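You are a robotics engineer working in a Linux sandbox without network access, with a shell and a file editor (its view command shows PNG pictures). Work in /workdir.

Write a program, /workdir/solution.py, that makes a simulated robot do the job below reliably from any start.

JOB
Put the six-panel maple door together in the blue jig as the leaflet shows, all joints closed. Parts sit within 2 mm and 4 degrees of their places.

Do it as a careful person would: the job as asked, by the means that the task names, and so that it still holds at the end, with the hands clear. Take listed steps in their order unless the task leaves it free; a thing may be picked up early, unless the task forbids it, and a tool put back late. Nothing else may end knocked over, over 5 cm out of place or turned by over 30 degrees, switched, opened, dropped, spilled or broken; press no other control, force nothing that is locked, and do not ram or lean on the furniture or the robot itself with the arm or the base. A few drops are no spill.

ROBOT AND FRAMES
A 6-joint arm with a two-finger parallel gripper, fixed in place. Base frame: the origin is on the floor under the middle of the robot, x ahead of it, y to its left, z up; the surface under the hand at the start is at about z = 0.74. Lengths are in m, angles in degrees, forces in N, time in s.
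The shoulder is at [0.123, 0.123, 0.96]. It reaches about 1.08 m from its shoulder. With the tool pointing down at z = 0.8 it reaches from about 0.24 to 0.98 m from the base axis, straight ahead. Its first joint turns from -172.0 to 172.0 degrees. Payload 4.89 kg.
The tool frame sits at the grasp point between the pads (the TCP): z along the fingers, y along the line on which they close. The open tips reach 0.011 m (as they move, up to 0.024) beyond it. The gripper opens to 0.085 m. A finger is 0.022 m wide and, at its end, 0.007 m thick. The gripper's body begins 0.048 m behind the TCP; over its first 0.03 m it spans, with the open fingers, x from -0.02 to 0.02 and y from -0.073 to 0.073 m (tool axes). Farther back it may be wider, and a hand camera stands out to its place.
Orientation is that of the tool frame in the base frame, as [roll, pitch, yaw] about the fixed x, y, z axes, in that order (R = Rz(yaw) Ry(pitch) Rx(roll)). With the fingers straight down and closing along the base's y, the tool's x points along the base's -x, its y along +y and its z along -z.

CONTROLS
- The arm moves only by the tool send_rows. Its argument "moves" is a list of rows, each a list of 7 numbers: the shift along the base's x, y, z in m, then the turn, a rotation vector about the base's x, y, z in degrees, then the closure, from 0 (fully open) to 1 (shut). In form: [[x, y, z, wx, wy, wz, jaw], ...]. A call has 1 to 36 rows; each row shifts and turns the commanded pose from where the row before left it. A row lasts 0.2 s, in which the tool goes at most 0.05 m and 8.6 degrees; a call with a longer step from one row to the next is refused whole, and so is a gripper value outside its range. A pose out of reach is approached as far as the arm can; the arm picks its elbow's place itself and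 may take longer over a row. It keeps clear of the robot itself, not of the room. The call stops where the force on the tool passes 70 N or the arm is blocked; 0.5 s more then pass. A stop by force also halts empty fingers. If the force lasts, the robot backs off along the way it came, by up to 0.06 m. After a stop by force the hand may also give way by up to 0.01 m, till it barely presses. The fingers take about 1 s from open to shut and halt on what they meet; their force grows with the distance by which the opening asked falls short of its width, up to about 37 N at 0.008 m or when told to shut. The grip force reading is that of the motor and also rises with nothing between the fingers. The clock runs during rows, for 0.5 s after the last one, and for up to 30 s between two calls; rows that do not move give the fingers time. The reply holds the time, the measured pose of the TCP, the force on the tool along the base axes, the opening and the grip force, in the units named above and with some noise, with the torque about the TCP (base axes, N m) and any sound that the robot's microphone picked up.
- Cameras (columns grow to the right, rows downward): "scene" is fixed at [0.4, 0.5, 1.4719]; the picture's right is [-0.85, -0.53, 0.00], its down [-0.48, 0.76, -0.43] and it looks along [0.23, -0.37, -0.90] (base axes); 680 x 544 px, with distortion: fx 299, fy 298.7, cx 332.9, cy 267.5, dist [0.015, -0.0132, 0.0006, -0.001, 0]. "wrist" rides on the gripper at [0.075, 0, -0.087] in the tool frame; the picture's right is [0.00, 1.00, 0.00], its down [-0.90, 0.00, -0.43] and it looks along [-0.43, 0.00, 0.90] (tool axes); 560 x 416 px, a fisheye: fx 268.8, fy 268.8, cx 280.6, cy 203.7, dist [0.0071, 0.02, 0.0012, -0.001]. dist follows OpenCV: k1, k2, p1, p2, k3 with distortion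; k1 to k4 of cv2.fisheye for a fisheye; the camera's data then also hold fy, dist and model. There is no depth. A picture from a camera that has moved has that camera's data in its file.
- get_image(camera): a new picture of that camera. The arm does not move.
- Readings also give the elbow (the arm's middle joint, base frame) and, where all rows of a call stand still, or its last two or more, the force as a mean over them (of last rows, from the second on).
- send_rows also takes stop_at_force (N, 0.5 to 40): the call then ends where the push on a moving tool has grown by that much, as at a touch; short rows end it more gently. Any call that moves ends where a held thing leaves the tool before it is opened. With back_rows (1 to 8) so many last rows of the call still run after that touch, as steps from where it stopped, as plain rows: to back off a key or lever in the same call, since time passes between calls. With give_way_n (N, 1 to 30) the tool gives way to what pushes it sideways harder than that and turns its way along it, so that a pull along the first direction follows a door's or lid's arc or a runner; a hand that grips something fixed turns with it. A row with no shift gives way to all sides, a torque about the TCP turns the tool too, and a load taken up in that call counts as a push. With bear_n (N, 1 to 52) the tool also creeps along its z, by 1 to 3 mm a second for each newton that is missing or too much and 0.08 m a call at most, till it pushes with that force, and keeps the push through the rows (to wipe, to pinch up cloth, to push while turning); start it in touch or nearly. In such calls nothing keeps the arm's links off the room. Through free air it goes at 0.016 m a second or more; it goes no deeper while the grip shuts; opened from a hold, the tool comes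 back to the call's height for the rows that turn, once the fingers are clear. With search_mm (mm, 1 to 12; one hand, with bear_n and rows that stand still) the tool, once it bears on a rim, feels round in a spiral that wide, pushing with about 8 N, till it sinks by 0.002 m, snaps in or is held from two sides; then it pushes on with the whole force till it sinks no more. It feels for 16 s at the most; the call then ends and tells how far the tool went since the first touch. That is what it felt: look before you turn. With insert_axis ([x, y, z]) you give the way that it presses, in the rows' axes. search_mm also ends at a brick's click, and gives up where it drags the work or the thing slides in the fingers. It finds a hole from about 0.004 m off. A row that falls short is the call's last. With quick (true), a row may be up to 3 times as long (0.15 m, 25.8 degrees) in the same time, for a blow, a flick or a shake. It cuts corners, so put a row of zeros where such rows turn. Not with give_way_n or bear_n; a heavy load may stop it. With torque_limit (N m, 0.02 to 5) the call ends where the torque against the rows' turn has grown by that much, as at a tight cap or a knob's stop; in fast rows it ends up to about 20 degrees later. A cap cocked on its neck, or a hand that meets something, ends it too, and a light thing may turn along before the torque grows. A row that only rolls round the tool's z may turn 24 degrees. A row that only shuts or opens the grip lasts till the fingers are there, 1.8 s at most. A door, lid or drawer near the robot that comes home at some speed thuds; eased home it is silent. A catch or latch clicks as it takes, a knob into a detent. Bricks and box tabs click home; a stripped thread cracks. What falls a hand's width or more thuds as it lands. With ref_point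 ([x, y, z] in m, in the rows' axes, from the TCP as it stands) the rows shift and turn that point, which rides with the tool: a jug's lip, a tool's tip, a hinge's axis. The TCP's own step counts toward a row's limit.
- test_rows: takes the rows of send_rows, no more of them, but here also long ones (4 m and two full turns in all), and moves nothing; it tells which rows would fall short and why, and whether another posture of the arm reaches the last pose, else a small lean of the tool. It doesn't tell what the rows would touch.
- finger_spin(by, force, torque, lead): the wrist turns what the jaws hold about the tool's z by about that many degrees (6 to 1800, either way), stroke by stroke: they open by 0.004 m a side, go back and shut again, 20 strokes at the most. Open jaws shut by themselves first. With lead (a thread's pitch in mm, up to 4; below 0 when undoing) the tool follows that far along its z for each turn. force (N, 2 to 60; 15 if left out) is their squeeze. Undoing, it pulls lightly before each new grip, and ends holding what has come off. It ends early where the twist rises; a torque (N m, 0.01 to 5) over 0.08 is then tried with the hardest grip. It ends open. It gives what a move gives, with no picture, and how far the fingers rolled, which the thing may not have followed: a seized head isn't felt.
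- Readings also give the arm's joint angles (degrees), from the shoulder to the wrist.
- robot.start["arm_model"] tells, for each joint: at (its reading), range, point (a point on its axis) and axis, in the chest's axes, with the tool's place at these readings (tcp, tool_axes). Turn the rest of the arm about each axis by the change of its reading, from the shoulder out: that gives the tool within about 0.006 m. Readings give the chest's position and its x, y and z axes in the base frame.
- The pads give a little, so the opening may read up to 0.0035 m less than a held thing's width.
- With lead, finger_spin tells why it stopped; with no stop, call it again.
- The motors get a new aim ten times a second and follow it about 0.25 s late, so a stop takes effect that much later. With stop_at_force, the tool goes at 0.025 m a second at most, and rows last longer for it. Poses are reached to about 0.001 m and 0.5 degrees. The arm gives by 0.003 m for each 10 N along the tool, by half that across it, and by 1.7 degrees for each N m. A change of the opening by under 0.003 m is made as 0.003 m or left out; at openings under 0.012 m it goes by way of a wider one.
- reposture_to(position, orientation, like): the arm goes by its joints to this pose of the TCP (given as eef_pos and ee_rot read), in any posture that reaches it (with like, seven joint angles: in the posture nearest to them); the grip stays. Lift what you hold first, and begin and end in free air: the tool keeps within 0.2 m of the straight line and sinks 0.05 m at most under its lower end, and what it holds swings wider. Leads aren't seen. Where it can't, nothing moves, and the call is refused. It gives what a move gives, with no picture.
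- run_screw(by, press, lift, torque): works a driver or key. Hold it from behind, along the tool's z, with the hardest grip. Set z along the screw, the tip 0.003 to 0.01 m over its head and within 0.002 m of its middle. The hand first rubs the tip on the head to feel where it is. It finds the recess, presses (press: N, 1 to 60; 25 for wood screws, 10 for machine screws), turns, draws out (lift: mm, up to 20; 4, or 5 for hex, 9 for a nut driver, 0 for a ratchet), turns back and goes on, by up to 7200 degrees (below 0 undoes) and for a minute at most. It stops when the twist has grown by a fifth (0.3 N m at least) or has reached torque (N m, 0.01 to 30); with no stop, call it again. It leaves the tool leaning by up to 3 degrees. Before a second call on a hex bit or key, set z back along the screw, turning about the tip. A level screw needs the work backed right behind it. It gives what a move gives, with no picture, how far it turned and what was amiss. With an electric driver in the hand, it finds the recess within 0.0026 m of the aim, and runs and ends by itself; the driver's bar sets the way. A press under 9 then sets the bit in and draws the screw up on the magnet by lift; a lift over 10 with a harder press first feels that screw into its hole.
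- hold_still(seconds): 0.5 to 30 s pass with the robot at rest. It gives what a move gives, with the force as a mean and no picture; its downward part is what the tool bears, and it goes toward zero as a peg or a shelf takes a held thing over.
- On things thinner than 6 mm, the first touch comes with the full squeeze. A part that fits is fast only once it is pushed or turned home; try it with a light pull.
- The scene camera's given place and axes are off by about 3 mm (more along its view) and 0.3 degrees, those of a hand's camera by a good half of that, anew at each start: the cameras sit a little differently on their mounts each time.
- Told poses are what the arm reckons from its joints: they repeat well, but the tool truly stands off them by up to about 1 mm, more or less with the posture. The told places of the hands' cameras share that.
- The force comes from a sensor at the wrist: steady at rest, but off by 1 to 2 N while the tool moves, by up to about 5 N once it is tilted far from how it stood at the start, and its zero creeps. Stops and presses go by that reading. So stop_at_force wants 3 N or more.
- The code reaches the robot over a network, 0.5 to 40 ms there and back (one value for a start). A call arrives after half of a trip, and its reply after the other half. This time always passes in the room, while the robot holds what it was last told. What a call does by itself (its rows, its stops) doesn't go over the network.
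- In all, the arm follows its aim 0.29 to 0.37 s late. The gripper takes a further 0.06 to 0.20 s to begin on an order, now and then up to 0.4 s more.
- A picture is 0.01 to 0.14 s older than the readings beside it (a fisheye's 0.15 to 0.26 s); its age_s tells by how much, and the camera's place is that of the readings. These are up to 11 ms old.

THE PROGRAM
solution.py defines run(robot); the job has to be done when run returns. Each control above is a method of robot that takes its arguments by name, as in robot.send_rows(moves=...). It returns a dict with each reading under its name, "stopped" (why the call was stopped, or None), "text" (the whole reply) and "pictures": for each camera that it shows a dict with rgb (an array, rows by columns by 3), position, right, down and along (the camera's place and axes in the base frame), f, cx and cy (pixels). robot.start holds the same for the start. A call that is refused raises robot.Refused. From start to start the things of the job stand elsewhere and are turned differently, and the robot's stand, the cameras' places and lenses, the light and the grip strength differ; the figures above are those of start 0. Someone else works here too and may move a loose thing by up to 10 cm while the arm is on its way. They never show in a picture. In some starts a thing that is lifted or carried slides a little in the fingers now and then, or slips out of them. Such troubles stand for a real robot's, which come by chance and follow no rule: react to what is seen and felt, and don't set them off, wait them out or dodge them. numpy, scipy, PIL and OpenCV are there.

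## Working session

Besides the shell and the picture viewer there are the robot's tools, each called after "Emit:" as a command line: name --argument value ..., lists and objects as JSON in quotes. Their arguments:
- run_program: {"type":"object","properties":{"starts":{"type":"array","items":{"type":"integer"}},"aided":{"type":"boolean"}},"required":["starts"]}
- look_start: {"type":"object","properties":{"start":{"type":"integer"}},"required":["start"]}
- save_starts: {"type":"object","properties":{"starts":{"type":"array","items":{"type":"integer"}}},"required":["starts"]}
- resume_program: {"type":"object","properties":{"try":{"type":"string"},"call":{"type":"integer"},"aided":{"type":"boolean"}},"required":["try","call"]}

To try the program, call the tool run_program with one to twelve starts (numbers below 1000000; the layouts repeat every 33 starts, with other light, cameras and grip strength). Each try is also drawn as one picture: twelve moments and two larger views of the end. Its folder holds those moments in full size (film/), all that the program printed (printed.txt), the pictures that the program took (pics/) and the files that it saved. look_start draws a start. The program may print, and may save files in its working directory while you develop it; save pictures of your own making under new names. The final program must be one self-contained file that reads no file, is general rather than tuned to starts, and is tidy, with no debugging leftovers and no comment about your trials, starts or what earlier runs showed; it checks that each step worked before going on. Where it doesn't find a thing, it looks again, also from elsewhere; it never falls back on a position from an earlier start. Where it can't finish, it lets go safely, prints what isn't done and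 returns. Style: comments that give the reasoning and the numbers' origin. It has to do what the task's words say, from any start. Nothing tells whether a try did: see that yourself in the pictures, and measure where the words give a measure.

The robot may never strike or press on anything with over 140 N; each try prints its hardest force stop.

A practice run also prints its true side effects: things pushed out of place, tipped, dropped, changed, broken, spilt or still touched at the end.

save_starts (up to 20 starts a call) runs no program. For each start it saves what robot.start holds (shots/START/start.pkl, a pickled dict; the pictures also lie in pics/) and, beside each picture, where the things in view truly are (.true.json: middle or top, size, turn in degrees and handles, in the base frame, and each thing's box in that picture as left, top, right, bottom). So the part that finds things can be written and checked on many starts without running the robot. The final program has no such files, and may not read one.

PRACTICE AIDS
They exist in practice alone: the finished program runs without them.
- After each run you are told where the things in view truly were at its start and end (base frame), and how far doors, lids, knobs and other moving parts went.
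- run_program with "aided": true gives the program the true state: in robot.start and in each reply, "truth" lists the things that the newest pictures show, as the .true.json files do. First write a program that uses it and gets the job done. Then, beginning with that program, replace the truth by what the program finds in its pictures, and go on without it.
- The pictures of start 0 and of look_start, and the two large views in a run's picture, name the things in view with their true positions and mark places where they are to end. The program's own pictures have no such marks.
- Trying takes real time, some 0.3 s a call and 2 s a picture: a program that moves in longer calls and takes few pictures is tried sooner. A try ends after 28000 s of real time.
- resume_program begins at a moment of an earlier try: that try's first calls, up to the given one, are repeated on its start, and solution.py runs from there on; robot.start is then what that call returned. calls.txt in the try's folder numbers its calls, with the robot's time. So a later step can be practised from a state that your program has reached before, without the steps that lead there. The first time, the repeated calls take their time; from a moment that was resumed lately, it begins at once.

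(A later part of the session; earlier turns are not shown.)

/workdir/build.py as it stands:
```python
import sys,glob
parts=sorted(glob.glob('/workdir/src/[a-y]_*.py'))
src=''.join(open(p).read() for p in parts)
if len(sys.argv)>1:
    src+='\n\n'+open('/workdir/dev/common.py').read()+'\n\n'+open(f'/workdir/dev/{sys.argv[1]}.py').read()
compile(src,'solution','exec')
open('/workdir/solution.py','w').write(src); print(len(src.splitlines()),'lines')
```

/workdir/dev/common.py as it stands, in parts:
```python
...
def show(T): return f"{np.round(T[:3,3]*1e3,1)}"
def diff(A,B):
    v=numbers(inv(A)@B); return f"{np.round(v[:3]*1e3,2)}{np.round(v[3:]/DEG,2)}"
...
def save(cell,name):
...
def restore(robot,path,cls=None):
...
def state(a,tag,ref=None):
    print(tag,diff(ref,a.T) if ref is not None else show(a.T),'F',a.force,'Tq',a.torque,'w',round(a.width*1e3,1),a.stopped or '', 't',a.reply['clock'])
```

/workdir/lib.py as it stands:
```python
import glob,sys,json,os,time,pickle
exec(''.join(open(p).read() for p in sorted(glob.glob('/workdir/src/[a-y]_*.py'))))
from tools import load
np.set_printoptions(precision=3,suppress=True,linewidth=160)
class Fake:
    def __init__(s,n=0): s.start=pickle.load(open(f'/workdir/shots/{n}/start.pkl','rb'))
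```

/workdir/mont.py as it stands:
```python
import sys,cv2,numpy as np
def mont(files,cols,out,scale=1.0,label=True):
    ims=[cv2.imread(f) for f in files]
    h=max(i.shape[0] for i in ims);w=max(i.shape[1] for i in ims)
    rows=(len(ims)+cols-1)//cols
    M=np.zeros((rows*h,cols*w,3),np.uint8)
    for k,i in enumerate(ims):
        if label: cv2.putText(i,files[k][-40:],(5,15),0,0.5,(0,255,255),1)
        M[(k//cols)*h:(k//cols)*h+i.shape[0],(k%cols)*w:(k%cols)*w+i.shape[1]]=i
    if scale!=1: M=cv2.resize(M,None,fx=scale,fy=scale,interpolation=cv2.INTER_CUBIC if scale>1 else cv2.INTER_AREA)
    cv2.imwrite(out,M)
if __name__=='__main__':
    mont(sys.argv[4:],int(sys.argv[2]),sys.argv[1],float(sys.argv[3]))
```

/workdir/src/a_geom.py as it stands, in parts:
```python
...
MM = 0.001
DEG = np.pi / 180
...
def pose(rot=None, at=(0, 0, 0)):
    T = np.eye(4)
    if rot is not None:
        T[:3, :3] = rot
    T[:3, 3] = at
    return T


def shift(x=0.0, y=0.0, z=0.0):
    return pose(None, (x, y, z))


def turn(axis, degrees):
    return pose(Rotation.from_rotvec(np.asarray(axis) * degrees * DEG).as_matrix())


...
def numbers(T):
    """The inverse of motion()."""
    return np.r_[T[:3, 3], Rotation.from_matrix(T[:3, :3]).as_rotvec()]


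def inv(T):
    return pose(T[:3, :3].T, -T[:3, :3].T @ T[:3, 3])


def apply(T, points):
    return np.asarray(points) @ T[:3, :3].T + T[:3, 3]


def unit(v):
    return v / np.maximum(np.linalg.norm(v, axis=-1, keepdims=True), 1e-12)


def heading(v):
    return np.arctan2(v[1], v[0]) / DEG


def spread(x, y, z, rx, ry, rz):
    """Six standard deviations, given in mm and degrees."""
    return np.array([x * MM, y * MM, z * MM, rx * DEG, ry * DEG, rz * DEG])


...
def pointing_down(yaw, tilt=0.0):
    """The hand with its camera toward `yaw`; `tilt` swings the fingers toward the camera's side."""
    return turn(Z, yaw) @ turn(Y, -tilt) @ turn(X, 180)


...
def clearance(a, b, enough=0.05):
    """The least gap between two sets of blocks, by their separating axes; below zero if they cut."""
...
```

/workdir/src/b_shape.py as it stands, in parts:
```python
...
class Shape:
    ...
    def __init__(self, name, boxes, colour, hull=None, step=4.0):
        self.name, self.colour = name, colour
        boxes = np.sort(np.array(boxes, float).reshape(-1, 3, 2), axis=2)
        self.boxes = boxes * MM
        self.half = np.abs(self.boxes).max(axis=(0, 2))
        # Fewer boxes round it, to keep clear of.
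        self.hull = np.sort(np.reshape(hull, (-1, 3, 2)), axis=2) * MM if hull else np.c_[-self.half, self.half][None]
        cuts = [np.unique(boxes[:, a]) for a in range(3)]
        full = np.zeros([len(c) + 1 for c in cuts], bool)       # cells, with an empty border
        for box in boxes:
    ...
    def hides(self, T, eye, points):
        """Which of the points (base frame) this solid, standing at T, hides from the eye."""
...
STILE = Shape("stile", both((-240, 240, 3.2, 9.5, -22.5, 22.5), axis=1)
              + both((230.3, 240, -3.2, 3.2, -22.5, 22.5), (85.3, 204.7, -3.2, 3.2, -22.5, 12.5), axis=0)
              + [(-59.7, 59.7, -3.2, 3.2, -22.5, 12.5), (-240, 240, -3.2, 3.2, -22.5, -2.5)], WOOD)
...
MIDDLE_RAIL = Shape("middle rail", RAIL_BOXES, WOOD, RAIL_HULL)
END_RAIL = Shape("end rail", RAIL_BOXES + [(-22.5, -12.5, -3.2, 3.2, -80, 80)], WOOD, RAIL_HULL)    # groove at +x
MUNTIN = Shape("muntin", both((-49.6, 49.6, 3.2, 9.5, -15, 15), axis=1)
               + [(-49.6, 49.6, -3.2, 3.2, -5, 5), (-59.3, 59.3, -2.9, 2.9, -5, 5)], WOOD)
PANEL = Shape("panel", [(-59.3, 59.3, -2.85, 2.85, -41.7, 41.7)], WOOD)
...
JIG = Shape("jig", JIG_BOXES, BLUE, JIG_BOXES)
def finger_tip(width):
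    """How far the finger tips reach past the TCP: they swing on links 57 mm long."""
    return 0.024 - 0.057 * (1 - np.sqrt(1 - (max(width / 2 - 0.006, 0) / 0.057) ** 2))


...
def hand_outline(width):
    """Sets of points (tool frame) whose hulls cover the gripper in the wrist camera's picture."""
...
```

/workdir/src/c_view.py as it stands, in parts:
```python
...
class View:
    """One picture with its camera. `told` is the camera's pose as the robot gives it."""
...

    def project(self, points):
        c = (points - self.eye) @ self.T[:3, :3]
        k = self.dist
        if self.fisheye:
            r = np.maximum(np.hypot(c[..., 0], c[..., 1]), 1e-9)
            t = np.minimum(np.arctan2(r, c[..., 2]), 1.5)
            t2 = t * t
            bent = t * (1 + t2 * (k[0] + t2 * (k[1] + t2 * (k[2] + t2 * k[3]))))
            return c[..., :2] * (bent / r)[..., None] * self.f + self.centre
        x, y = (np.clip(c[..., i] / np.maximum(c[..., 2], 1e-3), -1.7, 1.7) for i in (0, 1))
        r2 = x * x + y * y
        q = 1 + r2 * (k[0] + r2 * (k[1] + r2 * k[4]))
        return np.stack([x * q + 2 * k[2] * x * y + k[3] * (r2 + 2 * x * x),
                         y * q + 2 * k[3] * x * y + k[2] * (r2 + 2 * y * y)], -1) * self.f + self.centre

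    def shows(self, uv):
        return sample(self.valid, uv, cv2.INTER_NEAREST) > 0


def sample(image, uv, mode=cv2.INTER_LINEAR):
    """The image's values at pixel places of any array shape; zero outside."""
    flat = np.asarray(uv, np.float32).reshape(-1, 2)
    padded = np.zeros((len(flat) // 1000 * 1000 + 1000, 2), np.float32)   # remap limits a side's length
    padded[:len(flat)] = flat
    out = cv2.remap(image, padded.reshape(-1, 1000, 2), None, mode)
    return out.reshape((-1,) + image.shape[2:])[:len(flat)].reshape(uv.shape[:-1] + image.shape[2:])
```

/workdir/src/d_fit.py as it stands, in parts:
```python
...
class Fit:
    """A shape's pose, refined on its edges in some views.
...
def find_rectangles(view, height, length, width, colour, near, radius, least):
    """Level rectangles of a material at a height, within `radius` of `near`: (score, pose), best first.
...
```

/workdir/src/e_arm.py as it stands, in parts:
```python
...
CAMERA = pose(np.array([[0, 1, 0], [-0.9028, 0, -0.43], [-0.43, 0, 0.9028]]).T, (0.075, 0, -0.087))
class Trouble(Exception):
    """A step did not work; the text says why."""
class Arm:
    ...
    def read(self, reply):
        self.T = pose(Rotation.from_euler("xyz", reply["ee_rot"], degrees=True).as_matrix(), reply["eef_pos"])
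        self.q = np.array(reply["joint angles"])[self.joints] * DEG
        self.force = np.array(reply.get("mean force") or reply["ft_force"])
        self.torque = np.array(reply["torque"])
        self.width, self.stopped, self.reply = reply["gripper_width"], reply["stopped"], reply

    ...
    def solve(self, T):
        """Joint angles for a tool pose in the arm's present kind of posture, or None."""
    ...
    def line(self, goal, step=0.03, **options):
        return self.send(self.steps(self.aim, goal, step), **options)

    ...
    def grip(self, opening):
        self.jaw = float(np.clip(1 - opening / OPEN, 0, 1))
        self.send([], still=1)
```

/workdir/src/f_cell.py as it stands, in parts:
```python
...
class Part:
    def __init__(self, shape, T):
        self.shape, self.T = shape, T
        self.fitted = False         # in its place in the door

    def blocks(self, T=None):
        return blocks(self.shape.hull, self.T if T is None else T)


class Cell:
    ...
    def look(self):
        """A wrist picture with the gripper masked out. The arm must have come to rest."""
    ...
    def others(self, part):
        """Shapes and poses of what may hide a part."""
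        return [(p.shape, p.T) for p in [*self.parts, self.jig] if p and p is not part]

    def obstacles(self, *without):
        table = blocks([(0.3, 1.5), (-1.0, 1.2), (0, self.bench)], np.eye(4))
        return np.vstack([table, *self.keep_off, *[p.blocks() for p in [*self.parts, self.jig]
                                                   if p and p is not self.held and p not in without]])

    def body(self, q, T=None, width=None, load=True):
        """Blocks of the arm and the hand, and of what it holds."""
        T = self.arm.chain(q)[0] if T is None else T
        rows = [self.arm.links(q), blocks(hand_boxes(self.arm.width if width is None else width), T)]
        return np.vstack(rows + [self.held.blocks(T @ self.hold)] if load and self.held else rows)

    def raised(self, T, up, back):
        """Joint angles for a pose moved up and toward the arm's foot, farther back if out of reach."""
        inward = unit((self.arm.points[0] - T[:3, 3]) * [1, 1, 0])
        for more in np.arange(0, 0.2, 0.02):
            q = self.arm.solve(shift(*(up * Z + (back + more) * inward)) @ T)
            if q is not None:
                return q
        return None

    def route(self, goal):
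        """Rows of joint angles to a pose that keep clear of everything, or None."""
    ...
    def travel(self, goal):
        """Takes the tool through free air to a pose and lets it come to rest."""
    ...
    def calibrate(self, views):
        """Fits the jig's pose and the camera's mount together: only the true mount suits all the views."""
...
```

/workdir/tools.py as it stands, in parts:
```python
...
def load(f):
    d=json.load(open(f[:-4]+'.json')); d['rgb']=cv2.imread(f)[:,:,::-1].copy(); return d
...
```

Emit:
run_program --starts '[0]' --aided true

```text
start 0: the program ran to its end; ended at 61 s after 36 calls; force stops 0; side effects: none; picture: runs/013_start0/film.png
truly, at the start (base frame, m): maple stile middle [0.65, 0.19, 0.762], turned -87.0 degrees; maple stile middle [0.52, 0.194, 0.762], turned -92.0 degrees; end rail middle [0.508, 0.56, 0.749], turned 3.0 degrees; middle rail middle [0.626, 0.596, 0.749], turned 2.0 degrees; middle rail middle [0.702, 0.578, 0.749], turned 0.0 degrees; end rail middle [0.774, 0.563, 0.749], turned -2.0 degrees; door panel middle [0.533, -0.215, 0.79], turned -90.0 degrees; door panel middle [0.573, -0.215, 0.79], turned -90.0 degrees; door panel middle [0.613, -0.215, 0.79], turned -90.0 degrees; door panel middle [0.653, -0.216, 0.79], turned -90.0 degrees; door panel middle [0.693, -0.216, 0.79], turned -90.0 degrees; door panel middle [0.733, -0.216, 0.79], turned -90.0 degrees; maple muntin middle [0.937, -0.146, 0.755], turned -32.0 degrees; maple muntin middle [0.589, -0.344, 0.755], turned 2.0 degrees; maple muntin middle [0.761, -0.356, 0.755], turned 37.0 degrees; panel holder middle [0.633, -0.216, 0.752], turned -90.0 degrees
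truly, at the end (base frame, m): maple stile middle [0.74, 0.151, 0.774], turned -90.0 degrees; maple stile middle [0.52, 0.194, 0.762], turned -92.0 degrees; end rail middle [0.508, 0.56, 0.749], turned 3.0 degrees; middle rail middle [0.626, 0.596, 0.749], turned 2.0 degrees; middle rail middle [0.702, 0.578, 0.749], turned 0.0 degrees; end rail middle [0.774, 0.563, 0.749], turned -2.0 degrees; door panel middle [0.533, -0.215, 0.79], turned -90.0 degrees; door panel middle [0.573, -0.215, 0.79], turned -90.0 degrees; door panel middle [0.613, -0.215, 0.79], turned -90.0 degrees; door panel middle [0.653, -0.216, 0.79], turned -90.0 degrees; door panel middle [0.693, -0.216, 0.79], turned -90.0 degrees; door panel middle [0.733, -0.216, 0.79], turned -90.0 degrees; maple muntin middle [0.937, -0.146, 0.755], turned -32.0 degrees; maple muntin middle [0.589, -0.344, 0.755], turned 2.0 degrees; maple muntin middle [0.761, -0.356, 0.755], turned 37.0 degrees; panel holder middle [0.633, -0.216, 0.752], turned -90.0 degrees
res [-0.1  0.2  0.1][-0.  0.  0.]
res [ 0.3 -0.4 -0. ][-0.1 -0.1 -0.1]
res [-0.2  0.2  0.2][-0.2 -0.2 -0. ]
res [ 0.42  0.3  -0.71][-0.08 -0.   -0.28]
res [ 0.7 -0.1 -0.3][-0.1  0.2 -0.2]
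mount [ 0.64  0.87 -1.7 ][-0.06  0.16  0.1 ] jig [ 0.21  0.36 -0.06][ 0.04  0.01 -0.04] 0.23448586463928223
stile [0.81 0.5  0.46][-0.    0.    0.09] 1.0 300 [0.17 0.03 0.29 0.87 0.86 0.3 ]
at [ 0.36 -0.74 -0.14][-0.1   0.2   0.19] F [ 0.1 -0.2  0.6] Tq [0.03 0.01 0.  ] w 42.3  t 34.4
shut [ 0.45 -0.63 -0.24][-0.2   0.2   0.19] F [0.48 0.02 0.7 ] Tq [ 0.   -0.01  0.02] w 18.8  t 36.1
lifted [648.4 191.3 845. ] F [-0.15 -0.11 -2.69] Tq [ 0.   -0.02 -0.02] w 18.8  t 38.0
   inhand [-0.34  0.57 -0.22][-0.   -0.02 -0.09] 0.89 rel [ 0.09  1.12 44.73][-0.16 -0.2  -0.03]
SAVED s1 clock 40.6
28 [-0.04  0.68 27.79][-0.14 -0.23 -0.06] [ 0.09 -0.28 -2.36] [ 0.03 -0.01  0.01] 0.0188
26 [-0.14  0.57 26.09][-0.14 -0.23 -0.06] [ 0.27  0.18 -2.01] [-0.03  0.03  0.01] 0.0188
24 [ 0.66  0.63 24.09][-0.24 -0.23  0.14] [ 0.96  0.35 -1.69] [-0.06 -0.01  0.1 ] 0.0188
22 [ 0.64  0.33 22.59][-0.24 -0.43  0.04] [ 1.33 -0.56 -1.28] [ 0.18 -0.03  0.02] 0.0188
20 [ 0.5   0.17 20.39][-0.14 -0.83  0.04] [ 0.52 -1.92 -0.01] [0.35 0.07 0.02] 0.0188
18 [ 0.24  0.17 18.19][-0.14 -0.93  0.04] [ 0.2  -1.93  0.41] [0.4  0.   0.06] 0.0188
16 [ 0.16  0.23 17.19][-0.24 -0.73  0.04] [ 0.92 -3.3   1.19] [ 0.32 -0.03  0.06] 0.0188
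14 [ 0.16  0.23 15.39][-0.24 -0.73  0.04] [ 1.71 -3.54  0.61] [0.32 0.03 0.1 ] 0.0188
12 [ 0.07  0.02 12.89][-0.24 -0.73  0.04] [ 1.9  -3.83  0.72] [0.34 0.02 0.09] 0.0188
10 [ 0.07  0.22 12.39][-0.24 -0.73  0.04] [ 1.14 -3.69  3.3 ] [0.32 0.06 0.09] 0.0188
8 [ 0.03  0.26 12.39][-0.14 -0.63  0.04] [-0.04 -3.68  8.41] [0.3  0.13 0.08] 0.0188
6 [ 0.03  0.16 12.39][-0.14 -0.63  0.04] [-0.92 -3.66 12.68] [0.24 0.21 0.08] 0.0188
   inhand [-0.04 -0.09 -0.09][ 0.   -2.43 -0.08] 0.89 rel [ 0.24  0.32 12.58][-0.05 -2.98  0.02]
open [739.4 150.8 809.7] F [ 0.23 -0.22  0.08] Tq [0.05 0.02 0.  ] w 40.4  t 59.5
   inhand [0.59 0.12 0.37][-0.   -0.1  -0.02] 0.83 rel [0.59 0.12 0.37][-0.   -0.1  -0.02]
   inhand [ 0.58 -0.04  0.31][ 0.   -0.16 -0.02] 0.75 rel [ 0.58 -0.04  0.31][ 0.   -0.16 -0.02]
```

```bash
cd /workdir; cat > dev/e2.py <<'E'
def run(robot):
    c=restore(robot,'/workdir/runs/013_start0/s1.pkl'); a=c.arm; D=c.jig.T; p=c.held; a.aim=a.T
    c.held=None; st=p; st.T=D@shift(0.0006,0,0.0347)
    p=c.parts[3]
    off=0.02; tilt=45
    G=pose(np.array([[0,0,-1.],[-1,0,0],[0,1,0]]).T)@shift(-off,0,0)@pointing_down(0,tilt)
    low=(finger_tip(0.045)*np.cos(tilt*DEG)+0.011*np.sin(tilt*DEG))
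    G=shift(0,-0.0095+0.0025+low,0)@G
    a.grip(0.062)
    c.travel(p.T@G@shift(0,0,-0.06)); v=c.look()
    f=Fit([v],p.shape,p.T,spread(3,.5,3,.05,1,.05),c.others(p),reach=5); print('rail',diff(p.T,f.T),f.support,f.count,f.sigma*1e3); p.T=f.T
    a.line(p.T@G@shift(0,0,-0.03)); a.line(p.T@G,step=0.005,stop_at_force=8,still=1)
    a.grip(0); state(a,'shut',p.T@G)
    c.held,c.hold=p,inv(a.T)@p.T
    a.line(shift(0,0,0.06)@a.aim,step=0.015,still=2)
    home=st.T@shift(-0.0725,0,0.1025)
    c.travel(home@shift(0,0,0.030)@inv(c.hold))
    tip=shift(0,0,-0.104)
    def both_(tag):
        v=c.look(); f=Fit([v],p.shape,p.T,spread(.3,.5,.5,3,.3,.5),c.others(p),sides=True,reach=5); c.hold=inv(v.tool)@f.T; d=diff(p.T,f.T); p.T=f.T
        g=Fit([v],STILE,st.T,spread(1,1,.2,.5,.02,.1),c.others(st),reach=4)
        print(tag,'tip',diff(home@tip,p.T@tip),'stile',diff(st.T,g.T),'F',a.force,'slip',d[d.index(']')+1:])
    both_('hover'); save(c,'s2')
    for dx,dy,dzs in ((0,0,(22,18)),(0,1.5,(22,18)),(0,-1.5,(22,18)),(0,2.5,(22,18)),(0,-2.5,(22,18)),(0,3.5,(22,18)),(1.5,0,(18,12,8)),(-2.5,0,(18,12,8)),(3.5,0,(18,12,8)),(0,0,(18,8,2,-2))):
        a.line(home@shift(dx*MM,dy*MM,0.028)@inv(c.hold),still=1); hold=c.hold
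        for dz in dzs:
            a.line(home@shift(dx*MM,dy*MM,dz*MM)@inv(hold),step=0.003,still=2); both_(f'{dx} {dy} {dz}')
            if a.force[2]>12: break
        a.line(home@shift(dx*MM,dy*MM,0.028)@inv(hold),still=2); both_('  up')
E
python3 build.py e2
```

```text
754 lines
```

Emit:
resume_program --try "013_start0" --call 36 --aided true

```text
start 0: the program ran to its end; ended at 148 s after 89 calls; force stops 0; side effects: frame rail is still touched; picture: runs/014_start0/film.png
truly, at the start (base frame, m): maple stile middle [0.65, 0.19, 0.762], turned -87.0 degrees; maple stile middle [0.52, 0.194, 0.762], turned -92.0 degrees; end rail middle [0.508, 0.56, 0.749], turned 3.0 degrees; middle rail middle [0.626, 0.596, 0.749], turned 2.0 degrees; middle rail middle [0.702, 0.578, 0.749], turned 0.0 degrees; end rail middle [0.774, 0.563, 0.749], turned -2.0 degrees; door panel middle [0.533, -0.215, 0.79], turned -90.0 degrees; door panel middle [0.573, -0.215, 0.79], turned -90.0 degrees; door panel middle [0.613, -0.215, 0.79], turned -90.0 degrees; door panel middle [0.653, -0.216, 0.79], turned -90.0 degrees; door panel middle [0.693, -0.216, 0.79], turned -90.0 degrees; door panel middle [0.733, -0.216, 0.79], turned -90.0 degrees; maple muntin middle [0.937, -0.146, 0.755], turned -32.0 degrees; maple muntin middle [0.589, -0.344, 0.755], turned 2.0 degrees; maple muntin middle [0.761, -0.356, 0.755], turned 37.0 degrees; panel holder middle [0.633, -0.216, 0.752], turned -90.0 degrees
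truly, at the end (base frame, m): maple stile middle [0.74, 0.15, 0.774], turned -90.0 degrees; maple stile middle [0.52, 0.194, 0.762], turned -92.0 degrees; end rail middle [0.508, 0.56, 0.749], turned 3.0 degrees; middle rail middle [0.739, 0.078, 0.904], turned 90.0 degrees; middle rail middle [0.702, 0.578, 0.749], turned 0.0 degrees; end rail middle [0.774, 0.563, 0.749], turned -2.0 degrees; door panel middle [0.653, -0.216, 0.79], turned -90.0 degrees; door panel middle [0.693, -0.216, 0.79], turned -90.0 degrees; door panel middle [0.733, -0.216, 0.79], turned -90.0 degrees; maple muntin middle [0.937, -0.146, 0.755], turned -32.0 degrees; maple muntin middle [0.761, -0.356, 0.755], turned 37.0 degrees; panel holder middle [0.633, -0.216, 0.752], turned -90.0 degrees
 0.09]
  up tip [ 0.04  5.36 27.47][ 0.25 -0.11  0.04] stile [ 0.37  0.21 -0.03][0.1  0.   0.08] F [-0.28 -0.73 -0.96] slip [ 0.07  0.01 -0.04]
1.5 0 18 tip [ 1.39  0.23 18.  ][ 0.21 -0.13  0.05] stile [ 0.44  0.31 -0.02][-0.26  0.    0.06] F [ 0.73 -0.7  -0.2 ] slip [ 0.11 -0.01  0.01]
1.5 0 12 tip [ 0.77  0.81 12.11][ 0.34 -0.08  0.05] stile [0.14 0.44 0.01][-0.58  0.    0.06] F [ 1.11 -0.51 -0.43] slip [0.14 0.   0.01]
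1.5 0 8 tip [0.11 0.52 7.63][0.24 0.13 0.01] stile [ 0.25  0.67 -0.07][0.28 0.   0.05] F [ 0.99 -1.63  0.55] slip [-0.13  0.03 -0.01]
  up tip [ 1.52  1.09 28.11][ 0.15 -0.08 -0.01] stile [ 0.16  0.67 -0.06][0.3  0.   0.07] F [ 0.35 -0.43 -1.12] slip [-0.2   0.01 -0.03]
-2.5 0 18 tip [-2.95  0.41 17.93][ 0.04 -0.11  0.01] stile [ 0.41  0.89 -0.08][0.19 0.   0.07] F [ 0.85 -0.32 -0.11] slip [ 0.01 -0.03 -0.01]
-2.5 0 12 tip [-2.21  1.89 12.59][ 0.77 -0.32  0.09] stile [ 0.37  0.72 -0.07][0.24 0.   0.07] F [0.69 0.58 1.45] slip [0.71 0.01 0.05]
-2.5 0 8 tip [-0.57  0.53 11.19][-0.23 -0.78  0.13] stile [ 0.36  0.84 -0.08][0.26 0.   0.05] F [0.09 2.49 7.32] slip [-0.69  0.   -0.07]
  up tip [-2.62  0.86 28.1 ][ 0.15 -0.13 -0.03] stile [-0.28  0.91 -0.04][0.17 0.   0.04] F [ 0.29 -0.5  -1.23] slip [-0.04 -0.04  0.02]
3.5 0 18 tip [ 3.36  0.14 17.33][ 0.04 -0.15  0.03] stile [ 0.12  0.94 -0.07][0.3  0.   0.04] F [ 0.23 -0.65 -0.51] slip [-0.11 -0.01  0.05]
3.5 0 12 tip [ 3.37  0.58 13.72][ 0.06 -0.18  0.02] stile [-0.09  0.94 -0.06][0.24 0.   0.07] F [-0.28 -1.23  4.04] slip [ 0.17  0.01 -0.03]
3.5 0 8 tip [ 3.46  0.59 13.86][-0.21 -0.25  0.06] stile [-0.17  0.83 -0.05][0.2  0.   0.06] F [-1.33 -1.54 12.33] slip [ 0.03 -0.    0.03]
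  up tip [ 2.99  1.28 27.81][ 0.28 -0.17 -0.01] stile [-0.65  0.33 -0.  ][0.29 0.   0.04] F [ 0.02 -0.65 -1.3 ] slip [ 0.01 -0.03 -0.05]
0 0 18 tip [-0.58  0.22 18.04][ 0.05 -0.16  0.04] stile [-0.31  0.38 -0.02][0.24 0.   0.05] F [ 0.43 -0.86 -0.04] slip [-0.15  0.02  0.03]
0 0 8 tip [-0.42  0.87  8.15][ 0.31 -0.01 -0.02] stile [-0.33  0.54 -0.03][0.24 0.   0.04] F [ 0.55 -1.25 -0.08] slip [ 0.21  0.04 -0.03]
0 0 2 tip [-0.16  0.63  1.7 ][ 0.12 -0.12  0.03] stile [ 0.06  0.86 -0.07][0.24 0.   0.03] F [ 0.58 -0.66 -0.26] slip [-0.21 -0.02  0.06]
0 0 -2 tip [-0.06  0.2   0.  ][-0.19 -0.07  0.06] stile [ 0.44  1.03 -0.11][0.39 0.   0.06] F [ 0.21 -0.25  4.24] slip [-0.11 -0.02 -0.02]
  up tip [ 0.03  1.06 27.49][ 0.26 -0.18  0.06] stile [-0.06  0.72 -0.04][0.15 0.   0.07] F [-0.06 -0.77 -1.09] slip [ 0.24 -0.02  0.02]
```

```bash
cd /workdir; head -22 runs/014_start0/printed.txt | cut -c1-170
```

```text
rail [ 0.19 -0.39 -0.79][0.   0.24 0.  ] 0.9411764705882353 132 [0.04 0.15 0.08 0.83 0.7  0.87]
shut [-0.81 -0.28 -0.47][-0.2 -0.1  0.1] F [ 1.61 -0.89 -0.27] Tq [0.16 0.22 0.25] w 44.8  t 72.5
hover tip [-0.48  2.38 29.36][ 0.7   0.03 -0.13] stile [ 0.62  0.99 -0.09][0.21 0.   0.05] F [ 0.03 -0.68 -0.16] slip [ 0.45 -0.03 -0.05]
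SAVED s2 clock 81.7
0 0 22 tip [-0.08  0.91 21.96][ 0.05 -0.23 -0.13] stile [ 0.19  0.76 -0.06][0.17 0.   0.06] F [ 0.22 -0.66 -0.24] slip [-0.15 -0.01 -0.01]
0 0 18 tip [ 0.    0.55 17.61][ 0.05 -0.25 -0.18] stile [ 0.32  0.68 -0.06][0.16 0.   0.03] F [ 0.85 -0.98 -0.54] slip [-0.   -0.   -0.02]
  up tip [-0.06  1.03 28.06][ 0.24 -0.26 -0.13] stile [ 0.46  0.51 -0.06][0.27 0.   0.06] F [ 0.3  -0.39 -1.08] slip [ 0.08 -0.02  0.04]
0 1.5 22 tip [-0.36  1.78 22.69][-0.24 -0.3  -0.05] stile [-0.12  0.62  0.01][-0.47  0.    0.04] F [ 0.79 -0.31  1.26] slip [-0.1   0.    0.03]
0 1.5 18 tip [-0.84  0.93 17.61][-0.24  0.02 -0.03] stile [-0.17  0.38  0.03][-0.55  0.    0.09] F [ 1.11 -0.56 -0.52] slip [-0.17  0.01 -0.01]
  up tip [-0.87  1.63 27.33][-0.41  0.01 -0.06] stile [ 0.41  0.15 -0.04][0.19 0.   0.07] F [ 0.36 -0.63 -1.15] slip [-0.35  0.01 -0.  ]
0 -1.5 22 tip [-0.05  0.08 21.77][ 0.44 -0.14 -0.07] stile [ 0.13  0.27 -0.03][0.19 0.   0.07] F [ 0.23 -0.87 -0.52] slip [ 0.15 -0.02 -0.  ]
0 -1.5 18 tip [ 0.02 -0.08 17.89][ 0.44 -0.13 -0.1 ] stile [ 0.28  0.39 -0.05][0.27 0.   0.07] F [ 0.08 -0.25 -0.16] slip [-0.01  0.   -0.02]
  up tip [-0.09 -0.22 28.04][ 0.36 -0.13 -0.17] stile [-0.01  0.11 -0.02][0.21 0.   0.05] F [ 0.15 -0.61 -1.01] slip [-0.07  0.03 -0.07]
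0 2.5 22 tip [-0.46  3.37 23.71][ 0.19 -0.09 -0.15] stile [ 0.13 -0.04 -0.02][0.19 0.   0.07] F [-0.57 -0.54  3.7 ] slip [-0.04 -0.03  0.02]
0 2.5 18 tip [-0.32  3.79 23.65][-0.   -0.01 -0.08] stile [ 0.47  0.3  -0.05][0.2  0.   0.08] F [-1.53 -0.05 11.98] slip [0.16 0.   0.04]
  up tip [ 0.    4.26 27.61][ 0.28 -0.13 -0.14] stile [ 0.39  0.19 -0.04][0.19 0.   0.06] F [ 0.04 -0.46 -0.72] slip [-0.2   0.01 -0.03]
0 -2.5 22 tip [-0.09 -0.49 22.05][ 0.48 -0.16 -0.11] stile [ 0.33  0.39 -0.05][0.24 0.   0.07] F [ 0.03 -0.31 -0.02] slip [ 0.19 -0.03  0.02]
0 -2.5 18 tip [-0.06 -0.76 17.77][ 0.49 -0.14 -0.09] stile [ 0.77  0.46 -0.09][0.4  0.   0.06] F [-0.08 -0.56 -0.54] slip [-0.01  0.02  0.02]
  up tip [-0.11 -0.77 27.93][ 0.46 -0.11 -0.13] stile [ 0.32  0.22 -0.04][0.21 0.   0.08] F [ 0.03 -0.82 -1.06] slip [-0.03  0.02 -0.05]
0 3.5 22 tip [-0.46  4.55 23.69][ 0.21 -0.1  -0.04] stile [ 0.19  0.14 -0.03][0.26 0.   0.06] F [-0.63 -0.69  3.63] slip [-0.06 -0.02  0.1 ]
0 3.5 18 tip [-0.29  4.57 23.66][-0.15 -0.03  0.06] stile [ 0.41  0.3  -0.05][0.2  0.   0.06] F [-1.7  -0.24 10.16] slip [-0.06 -0.01  0.09]
  up tip [ 0.04  5.36 27.47][ 0.25 -0.11  0.04] stile [ 0.37  0.21 -0.03][0.1  0.   0.08] F [-0.28 -0.73 -0.96] slip [ 0.07  0.01 -0.04]
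```

```bash
cd /workdir; cat > t_flat.py <<'E'
from lib import *
J={0:(.74,.15),1:(.79,.145),2:(.79,.25),3:(.79,.25),4:(.69,.15),5:(.79,.25),8:(.69,.25),9:(.69,.2),13:(.69,.25),14:(.79,.15),17:(.74,.15),19:(.84,.1)}
out=[]
for s in (0,1,2,4,9,14,17,19):
    V=[View(load(f)) for f in sorted(glob.glob(f'runs/009_start{s}/pics/*wrist.png'))[1:]]
    gx,gy=np.meshgrid(np.arange(-.36,.5,.003),np.arange(-.78,.75,.003),indexing='ij')
    P=np.stack([gx+J[s][0],gy+J[s][1],gx*0+.74],-1); im=np.zeros(gx.shape+(3,)); best=np.zeros(gx.shape)
    for v in V:
        m=np.zeros(v.valid.shape,np.uint8)
        for p in hand_outline(0.085): cv2.fillConvexPoly(m,cv2.convexHull(v.project(apply(v.told@inv(CAMERA),p)).astype(np.int32)),1)
        v.valid[m>0]=0
        uv=v.project(P); w=unit(v.eye-P)[...,2]*v.shows(uv); k=w>best; im[k]=sample(v.rgb,uv)[k]; best[k]=w[k]
    im=im[:,:,::-1].astype(np.uint8).copy()
    for x in np.arange(-.3,.5,.1): cv2.line(im,(0,int((x+.36)/.003)),(600,int((x+.36)/.003)),(0,255,0) if abs(x)<.01 else (0,120,0),1)
    for y in np.arange(-.7,.75,.1): cv2.line(im,(int((y+.78)/.003),0),(int((y+.78)/.003),600),(0,255,0) if abs(y)<.01 else (0,120,0),1)
    cv2.imwrite(f'view/f{s}.png',im); out.append(f'view/f{s}.png')
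os.system('python3 mont.py view/m0.png 3 1 '+' '.join(out))
E
python3 t_flat.py
```

```text
(no output)
```

View /workdir/view/m0.png

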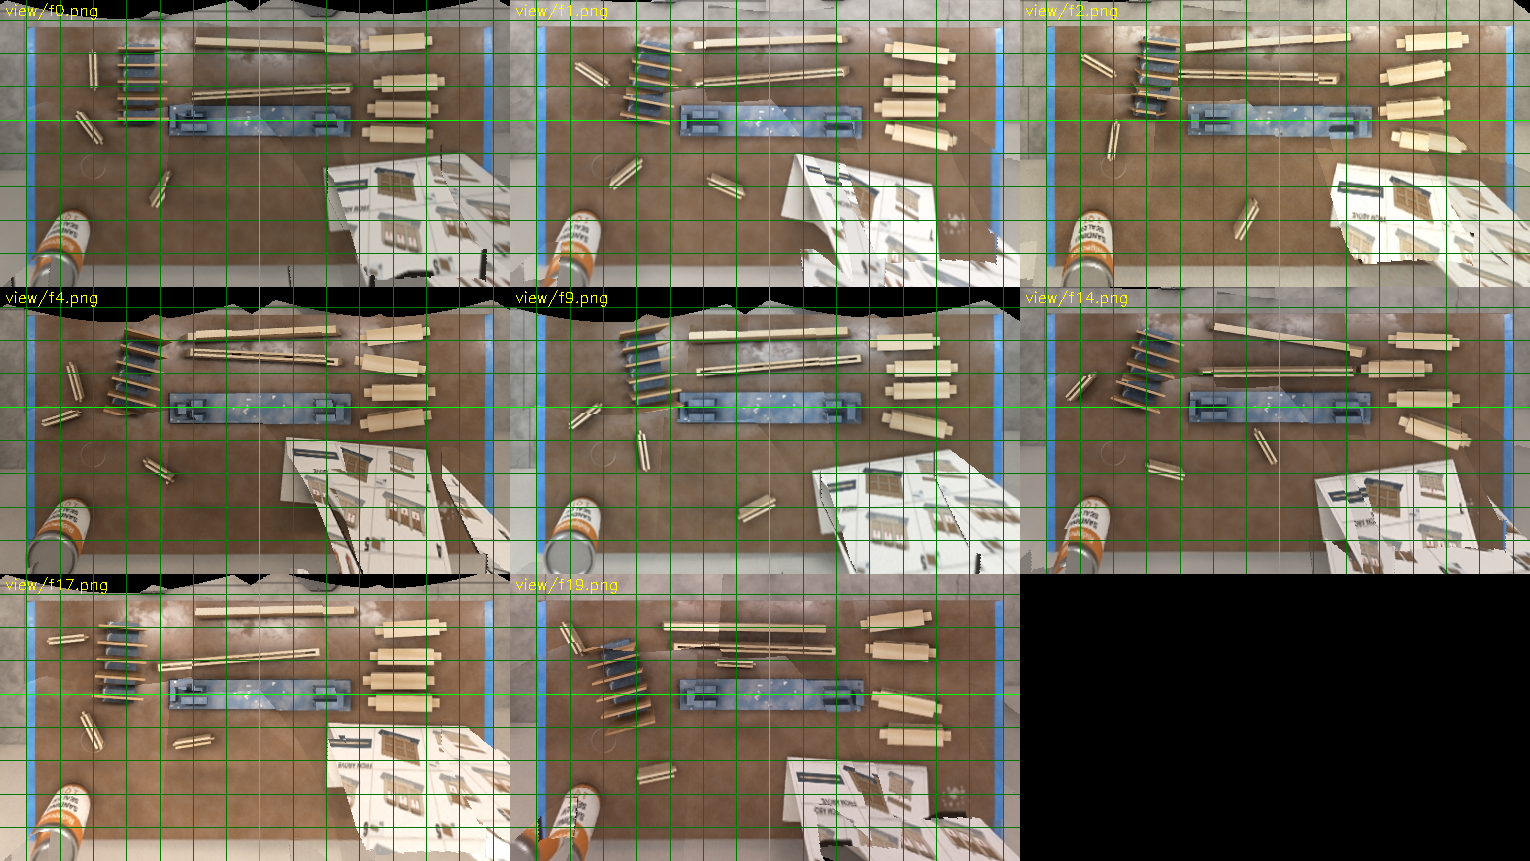

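```bash
cd /workdir; cat > src/g_find.py <<'E'


# ---------------------------------------------------------------- finding things

class Rest:
    """A way in which a shape stands, and the level rectangle that then shows from above (mm)."""

    def __init__(self, shape, attitude, top, length, width, least):
        self.shape, self.attitude, self.least = shape, attitude, least
        self.top, self.length, self.width = top * MM, length * MM, width * MM
        self.middle = 0.0 if shape is JIG else self.top - np.abs(attitude[2, :3]) @ shape.half


UPRIGHT, ON_SIDE = np.eye(4), turn(X, 90)
RAIL_FLAT = turn(Z, 90) @ ON_SIDE
JIG_REST = Rest(JIG, UPRIGHT, 11.1, 549.4, 89, 25)
RESTS = [Rest(STILE, turn(X, 180), 45, 480, 19, 22), Rest(MIDDLE_RAIL, RAIL_FLAT, 19, 160, 45, 20),
         Rest(MUNTIN, UPRIGHT, 30, 99.2, 19, 17), Rest(PANEL, UPRIGHT, 91.4, 118.6, 5.7, 36)]     # panel in its holder
NEEDED = {"stile": 2, "rail": 4, "muntin": 3, "panel": 6}


def facing(target, distance, slant, yaw):
    """The tool pose whose camera sees a point `slant` degrees off the vertical, from the side `yaw`.

    The point then lies 10 degrees off the fingers' direction, amid the picture's unhidden part.
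    """
    T = pointing_down(yaw, 10 - slant)
    eye = target - distance * (T @ turn(Y, -10))[:3, 2]
    return shift(*(eye - T[:3, :3] @ CAMERA[:3, 3])) @ T


def groove_shade(view, part, face, others):
    """How bright the middle of a narrow face is against its rims: (pixels from middle to rim, ratio)."""
    half = part.shape.half
    line = face * half + np.linspace(-0.65, 0.65, 21)[:, None] * half * (half == half.max())
    points = apply(part.T, line[:, None] + np.array([-6.3, 0, 6.3])[:, None] * MM * Y)
    uv = view.project(points)
    good = view.shows(uv).all(1) & (unit(view.eye - points[:, 1]) @ (part.T[:3, :3] @ face) > 0.35)
    for shape, T in others:
        good &= ~shape.hides(T, view.eye, points.reshape(-1, 3)).reshape(-1, 3).any(1)
    if good.sum() < 7:
        return 0.0, 1.0
    light = sample(view.smooth, uv[good]).sum(-1) + 1
    return (np.median(np.linalg.norm(uv[good, 0] - uv[good, 2], axis=1)) / 2,
            np.median(2 * light[:, 1] / (light[:, 0] + light[:, 2])))


class Bench(Cell):
    """Finds the jig and the parts, and finds them again when they are not where they were."""

    def loose(self, kind):
        return [p for p in self.parts if p.shape.kind == kind and not p.fitted]

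    def missing(self):
        return [kind for kind, count in NEEDED.items() if sum(p.shape.kind == kind for p in self.parts) < count]

    def look_at(self, target, choices):
        """A picture of a point from the first of some (distance, slant, yaw) that the arm can take."""
        for choice in choices:
            goal = facing(target, *choice)
            if self.room(goal) > 0.012 and self.route(goal) is not None:
                self.travel(goal)
                return self.look()
        return None

    def overlook(self, target, distance=0.38):
        """A picture of the bench round a point, from as steeply above as the arm reaches."""
        toward = heading(self.arm.points[0] - target)
        return self.look_at(target, [(distance, slant, yaw) for slant in (12, 22, 32, 42, 50)
                                     for yaw in (180, toward)])

    def rest_fit(self, part, views, T=None, reach=3.0):
        """Fits a part that rests on the bench: it may have slid and turned, but stays level."""
        T = part.T if T is None else T
        up = np.abs(T[2, :3]) > 0.7
        prior = np.r_[np.where(up, 0.5, 5) * MM, np.where(up, 3, 0.05) * DEG]
        fit = Fit(views, part.shape, T, prior, self.others(part), reach=reach)
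        twist = numbers(fit.T @ inv(T))[5] / DEG
        fit.T = pose((turn(Z, twist) @ T)[:3, :3], (*fit.T[:2, 3], T[2, 3]))
        return fit

    def candidates(self, view, rest, near, radius):
        """Parts that a picture may show in one way of standing, with their scores."""
        found = find_rectangles(view, self.bench + rest.top, rest.length, rest.width, rest.shape.colour,
                                near, radius, rest.least)
        return [(score, view, Part(rest.shape, T @ shift(0, 0, rest.middle - rest.top) @ rest.attitude))
                for score, T in found[:8]]

    def detect(self, views, near=None, radius=0.3, rests=RESTS):
        """Adds the missing parts that the pictures show."""
        for rest in rests:
            if rest.shape.kind not in self.missing():
                continue
            found = [c for view in views for c in self.candidates(view, rest, view.middle(self.bench) if near is None else near, radius)]
            for score, view, part in sorted(found, key=lambda c: -c[0]):
                taken = np.vstack([p.blocks() for p in [*self.parts, self.jig]])
                if rest.shape.kind not in self.missing() or clearance(part.blocks(), taken) < -2 * MM:
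                    continue
                fit = self.rest_fit(part, [view])
                if fit.support > 0.6 and fit.count > 20:
                    part.T = fit.T
                    self.parts.append(part)
                    self.note_grooves(part, views)

    def note_grooves(self, part, views):
        """Keeps the sharpest look at each narrow face of a stile or rail, and turns the model to suit."""
        if part.shape.kind not in ("stile", "rail") or part.known:
            return
        faces = (Z, -Z) if part.shape is STILE else (X, -X)
        for view, (index, face) in itertools.product(views, enumerate(faces)):
            part.shades[index] = max(part.shades[index], groove_shade(view, part, face, self.others(part)))
        # A groove shows from two pixels on, as a line far darker than its rims.
        grooved = [None if pixels < 2.0 else ratio < 0.85 for pixels, ratio in part.shades]
        if part.shape is STILE and grooved != [None, None]:
            part.known = True
            if grooved[0] is False or grooved[1] is True:
                part.T = part.T @ turn(X, 180)
        elif False in grooved:
            part.shape, part.known = END_RAIL, True
            if grooved[0] is False:
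                part.T = part.T @ turn(Z, 180)
        elif grooved == [True, True]:
            part.known = True

    def identify(self, kind):
        """Looks at the narrow faces of stiles or rails until it is clear where their grooves are."""
        for side, part in itertools.product((0, 1), self.loose(kind)):
            rails = [p for p in self.parts if p.shape.kind == "rail"]
            if kind == "rail" and sum(p.shape is END_RAIL for p in rails) == 2:
                for rail in rails:
                    rail.known = True       # the other two are the middle rails
            if part.known:
                continue
            # The face toward the robot comes first: the arm reaches that side more easily.
            normal = part.T[:3, 2 if kind == "stile" else 0]
            normal = normal * np.sign(normal @ (self.arm.points[0] - part.T[:3, 3])) * (1 - 2 * side)
            yaw = heading(normal) if abs(normal[2]) < 0.5 else 180
            view = self.look_at(part.T[:3, 3], [(distance, slant, yaw + swerve) for swerve in (0, 25, -25, 45, -45)
                                                for distance, slant in ((0.22, 45), (0.2, 30), (0.28, 55))])
            for other in self.loose(kind) if view else []:
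                if self.confirm(other, view):
                    self.note_grooves(other, [view])

    def confirm(self, part, view):
        """Whether the picture shows a resting part about where it is thought to be; refines its pose."""
        fit = self.rest_fit(part, [view], reach=5.0)
        if fit.support > 0.6 and fit.count > 20:
            part.T = fit.T
            return True
        return False

    def find_jig(self):
        """Finds the jig, then calibrates the camera on it with the hand turned four ways."""
        for y, x in itertools.product((0.17, -0.15, 0.5), (0.72, 0.9)):
            view = self.overlook(np.array([x, y, self.bench]), 0.42)
            for _, _, jig in self.candidates(view, JIG_REST, (x, y), 0.25)[:2] if view else []:
                if self.confirm(jig, view):
                    break
            else:
                continue
            # The door's frame: x along the jig, y toward the robot.
            jig.T = jig.T @ turn(Z, 0 if jig.T[:3, 1] @ jig.T[:3, 3] < 0 else 180)
            self.jig = jig
            break
        else:
            raise Trouble("the jig is not to be seen")
        views = [view]
        for x, y, yaw, tilt in ((170, 10, 90, 0), (-170, -10, 90, -45), (-170, -20, 90, 0), (-170, 0, 0, 0), (-150, 0, 180, 0)):
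            goal = self.jig.T @ shift(x * MM, y * MM, 0.135) @ pointing_down(yaw, tilt)
            if self.room(goal) > 0.02:
                self.travel(goal)
                views.append(self.look())
        self.calibrate(views)
        return views

    def tour(self):
        """Pictures of the whole bench, which reaches 0.7 m to each side of the jig and 0.4 m behind it."""
        for x, y in ((-0.45, 0.13), (-0.45, -0.12), (-0.1, -0.18), (0.0, 0.16), (0.43, 0.14), (0.4, -0.06)):
            view = self.overlook(apply(self.jig.T, (x, y, 0)))
            if view:
                yield view

    def fence(self, views):
        """Marks the white things behind the jig, the leaflet's board and the can, as room to keep off."""
        gx, gy = np.meshgrid(np.arange(-0.68, 0.68, 0.005), np.arange(-0.06, -0.41, -0.005))
        points = apply(self.jig.T, np.stack([gx, gy, 0 * gx], -1))
        white, seen = np.zeros(gx.shape), np.zeros(gx.shape)
        for view in views:
            uv = view.project(points)
            shown = view.shows(uv) & (unit(view.eye - points)[..., 2] > 0.45)
            red, _, blue = np.moveaxis(sample(view.smooth, uv), -1, 0)
            white += shown & (blue > 0.8 * red) & (red > 125)
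            seen += shown
        kernel = np.ones((5, 5), np.uint8)
        mask = cv2.morphologyEx((white > 0.5 * seen).astype(np.uint8), cv2.MORPH_CLOSE, kernel)
        count, labels = cv2.connectedComponents(cv2.morphologyEx(mask, cv2.MORPH_OPEN, kernel))
        for blob in (labels == i for i in range(1, count)):
            columns = blob.any(0)
            foot = np.c_[gx[0, columns], gy[blob.argmax(0)[columns], 0]]       # its outline toward the robot
            if len(foot) > 50:
                # The board leans back by a third of a right angle from its lower edge, and is 0.3 m high.
                edge = foot[foot[:, 1] > foot[:, 1].max() - 0.07]
                dx, dy, x, y = cv2.fitLine(edge.astype(np.float32), cv2.DIST_L1, 0, 0.01, 0.01).ravel()
                T = self.jig.T @ shift(x, y) @ turn(Z, np.arctan(dy / dx) / DEG) @ turn(X, 25)
                self.keep_off.append(blocks([(edge[0, 0] - x - 0.02, edge[-1, 0] - x + 0.02), (-0.2, 0.005), (0, 0.32)], T))
            elif blob.sum() > 100:
                x, y = foot[foot[:, 1].argmax()]
                self.keep_off.append(blocks([(x - 0.08, x + 0.07), (y - 0.13, y + 0.03), (0, 0.14)], self.jig.T))

    def survey(self):
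        views = self.find_jig()
        views += list(self.tour())
        self.fence(views)
        self.detect(views[-6:])
E
python3 - <<'E'
p='/workdir/src/f_cell.py'; s=open(p).read()
s=s.replace('''        self.fitted = False         # in its place in the door
''','''        self.fitted = False                         # it is in its place in the door
        self.known = shape.kind in ("muntin", "panel")      # it is clear which faces are grooved
        self.shades = [(0.0, 1.0), (0.0, 1.0)]      # the sharpest looks at its two narrow faces
''')
s=s.replace('''    def raised(self''','''    def room(self, T, width=None, things=None, load=True):
        """The gap that arm, hand and load would have at a tool pose; far below zero if out of reach."""
        q = self.arm.solve(T)
        return -1.0 if q is None else clearance(self.body(q, T, width, load), self.obstacles() if things is None else things)

    def raised(self''')
open(p,'w').write(s)
p='/workdir/src/b_shape.py'; s=open(p).read()
s=s.replace("self.name, self.colour = name, colour","self.name, self.kind, self.colour = name, name.split()[-1], colour")
open(p,'w').write(s)
p='/workdir/src/c_view.py'; s=open(p).read()
s=s.replace('''    def project(self''','''    def middle(self, height):
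        """Where the middle of the picture's unhidden part meets a height."""
        ray = (self.T @ turn(X, 12))[:3, 2]
        return (self.eye + ray * (height - self.eye[2]) / min(ray[2], -0.5))[:2]

    def project(self''')
open(p,'w').write(s)
E
cat > dev/e4.py <<'E'
def run(robot):
    c=Bench(robot); t=time.time()
    views=c.find_jig(); n=len(views); views+=list(c.tour())
    pickle.dump((n,[(v.told,v.T) for v in views],c.jig.T,c.mount),open('views.pkl','wb'))
    print('mount',diff(np.eye(4),c.mount),show(c.jig.T),len(views),time.time()-t)
E
python3 build.py e4
```

```text
956 lines
```

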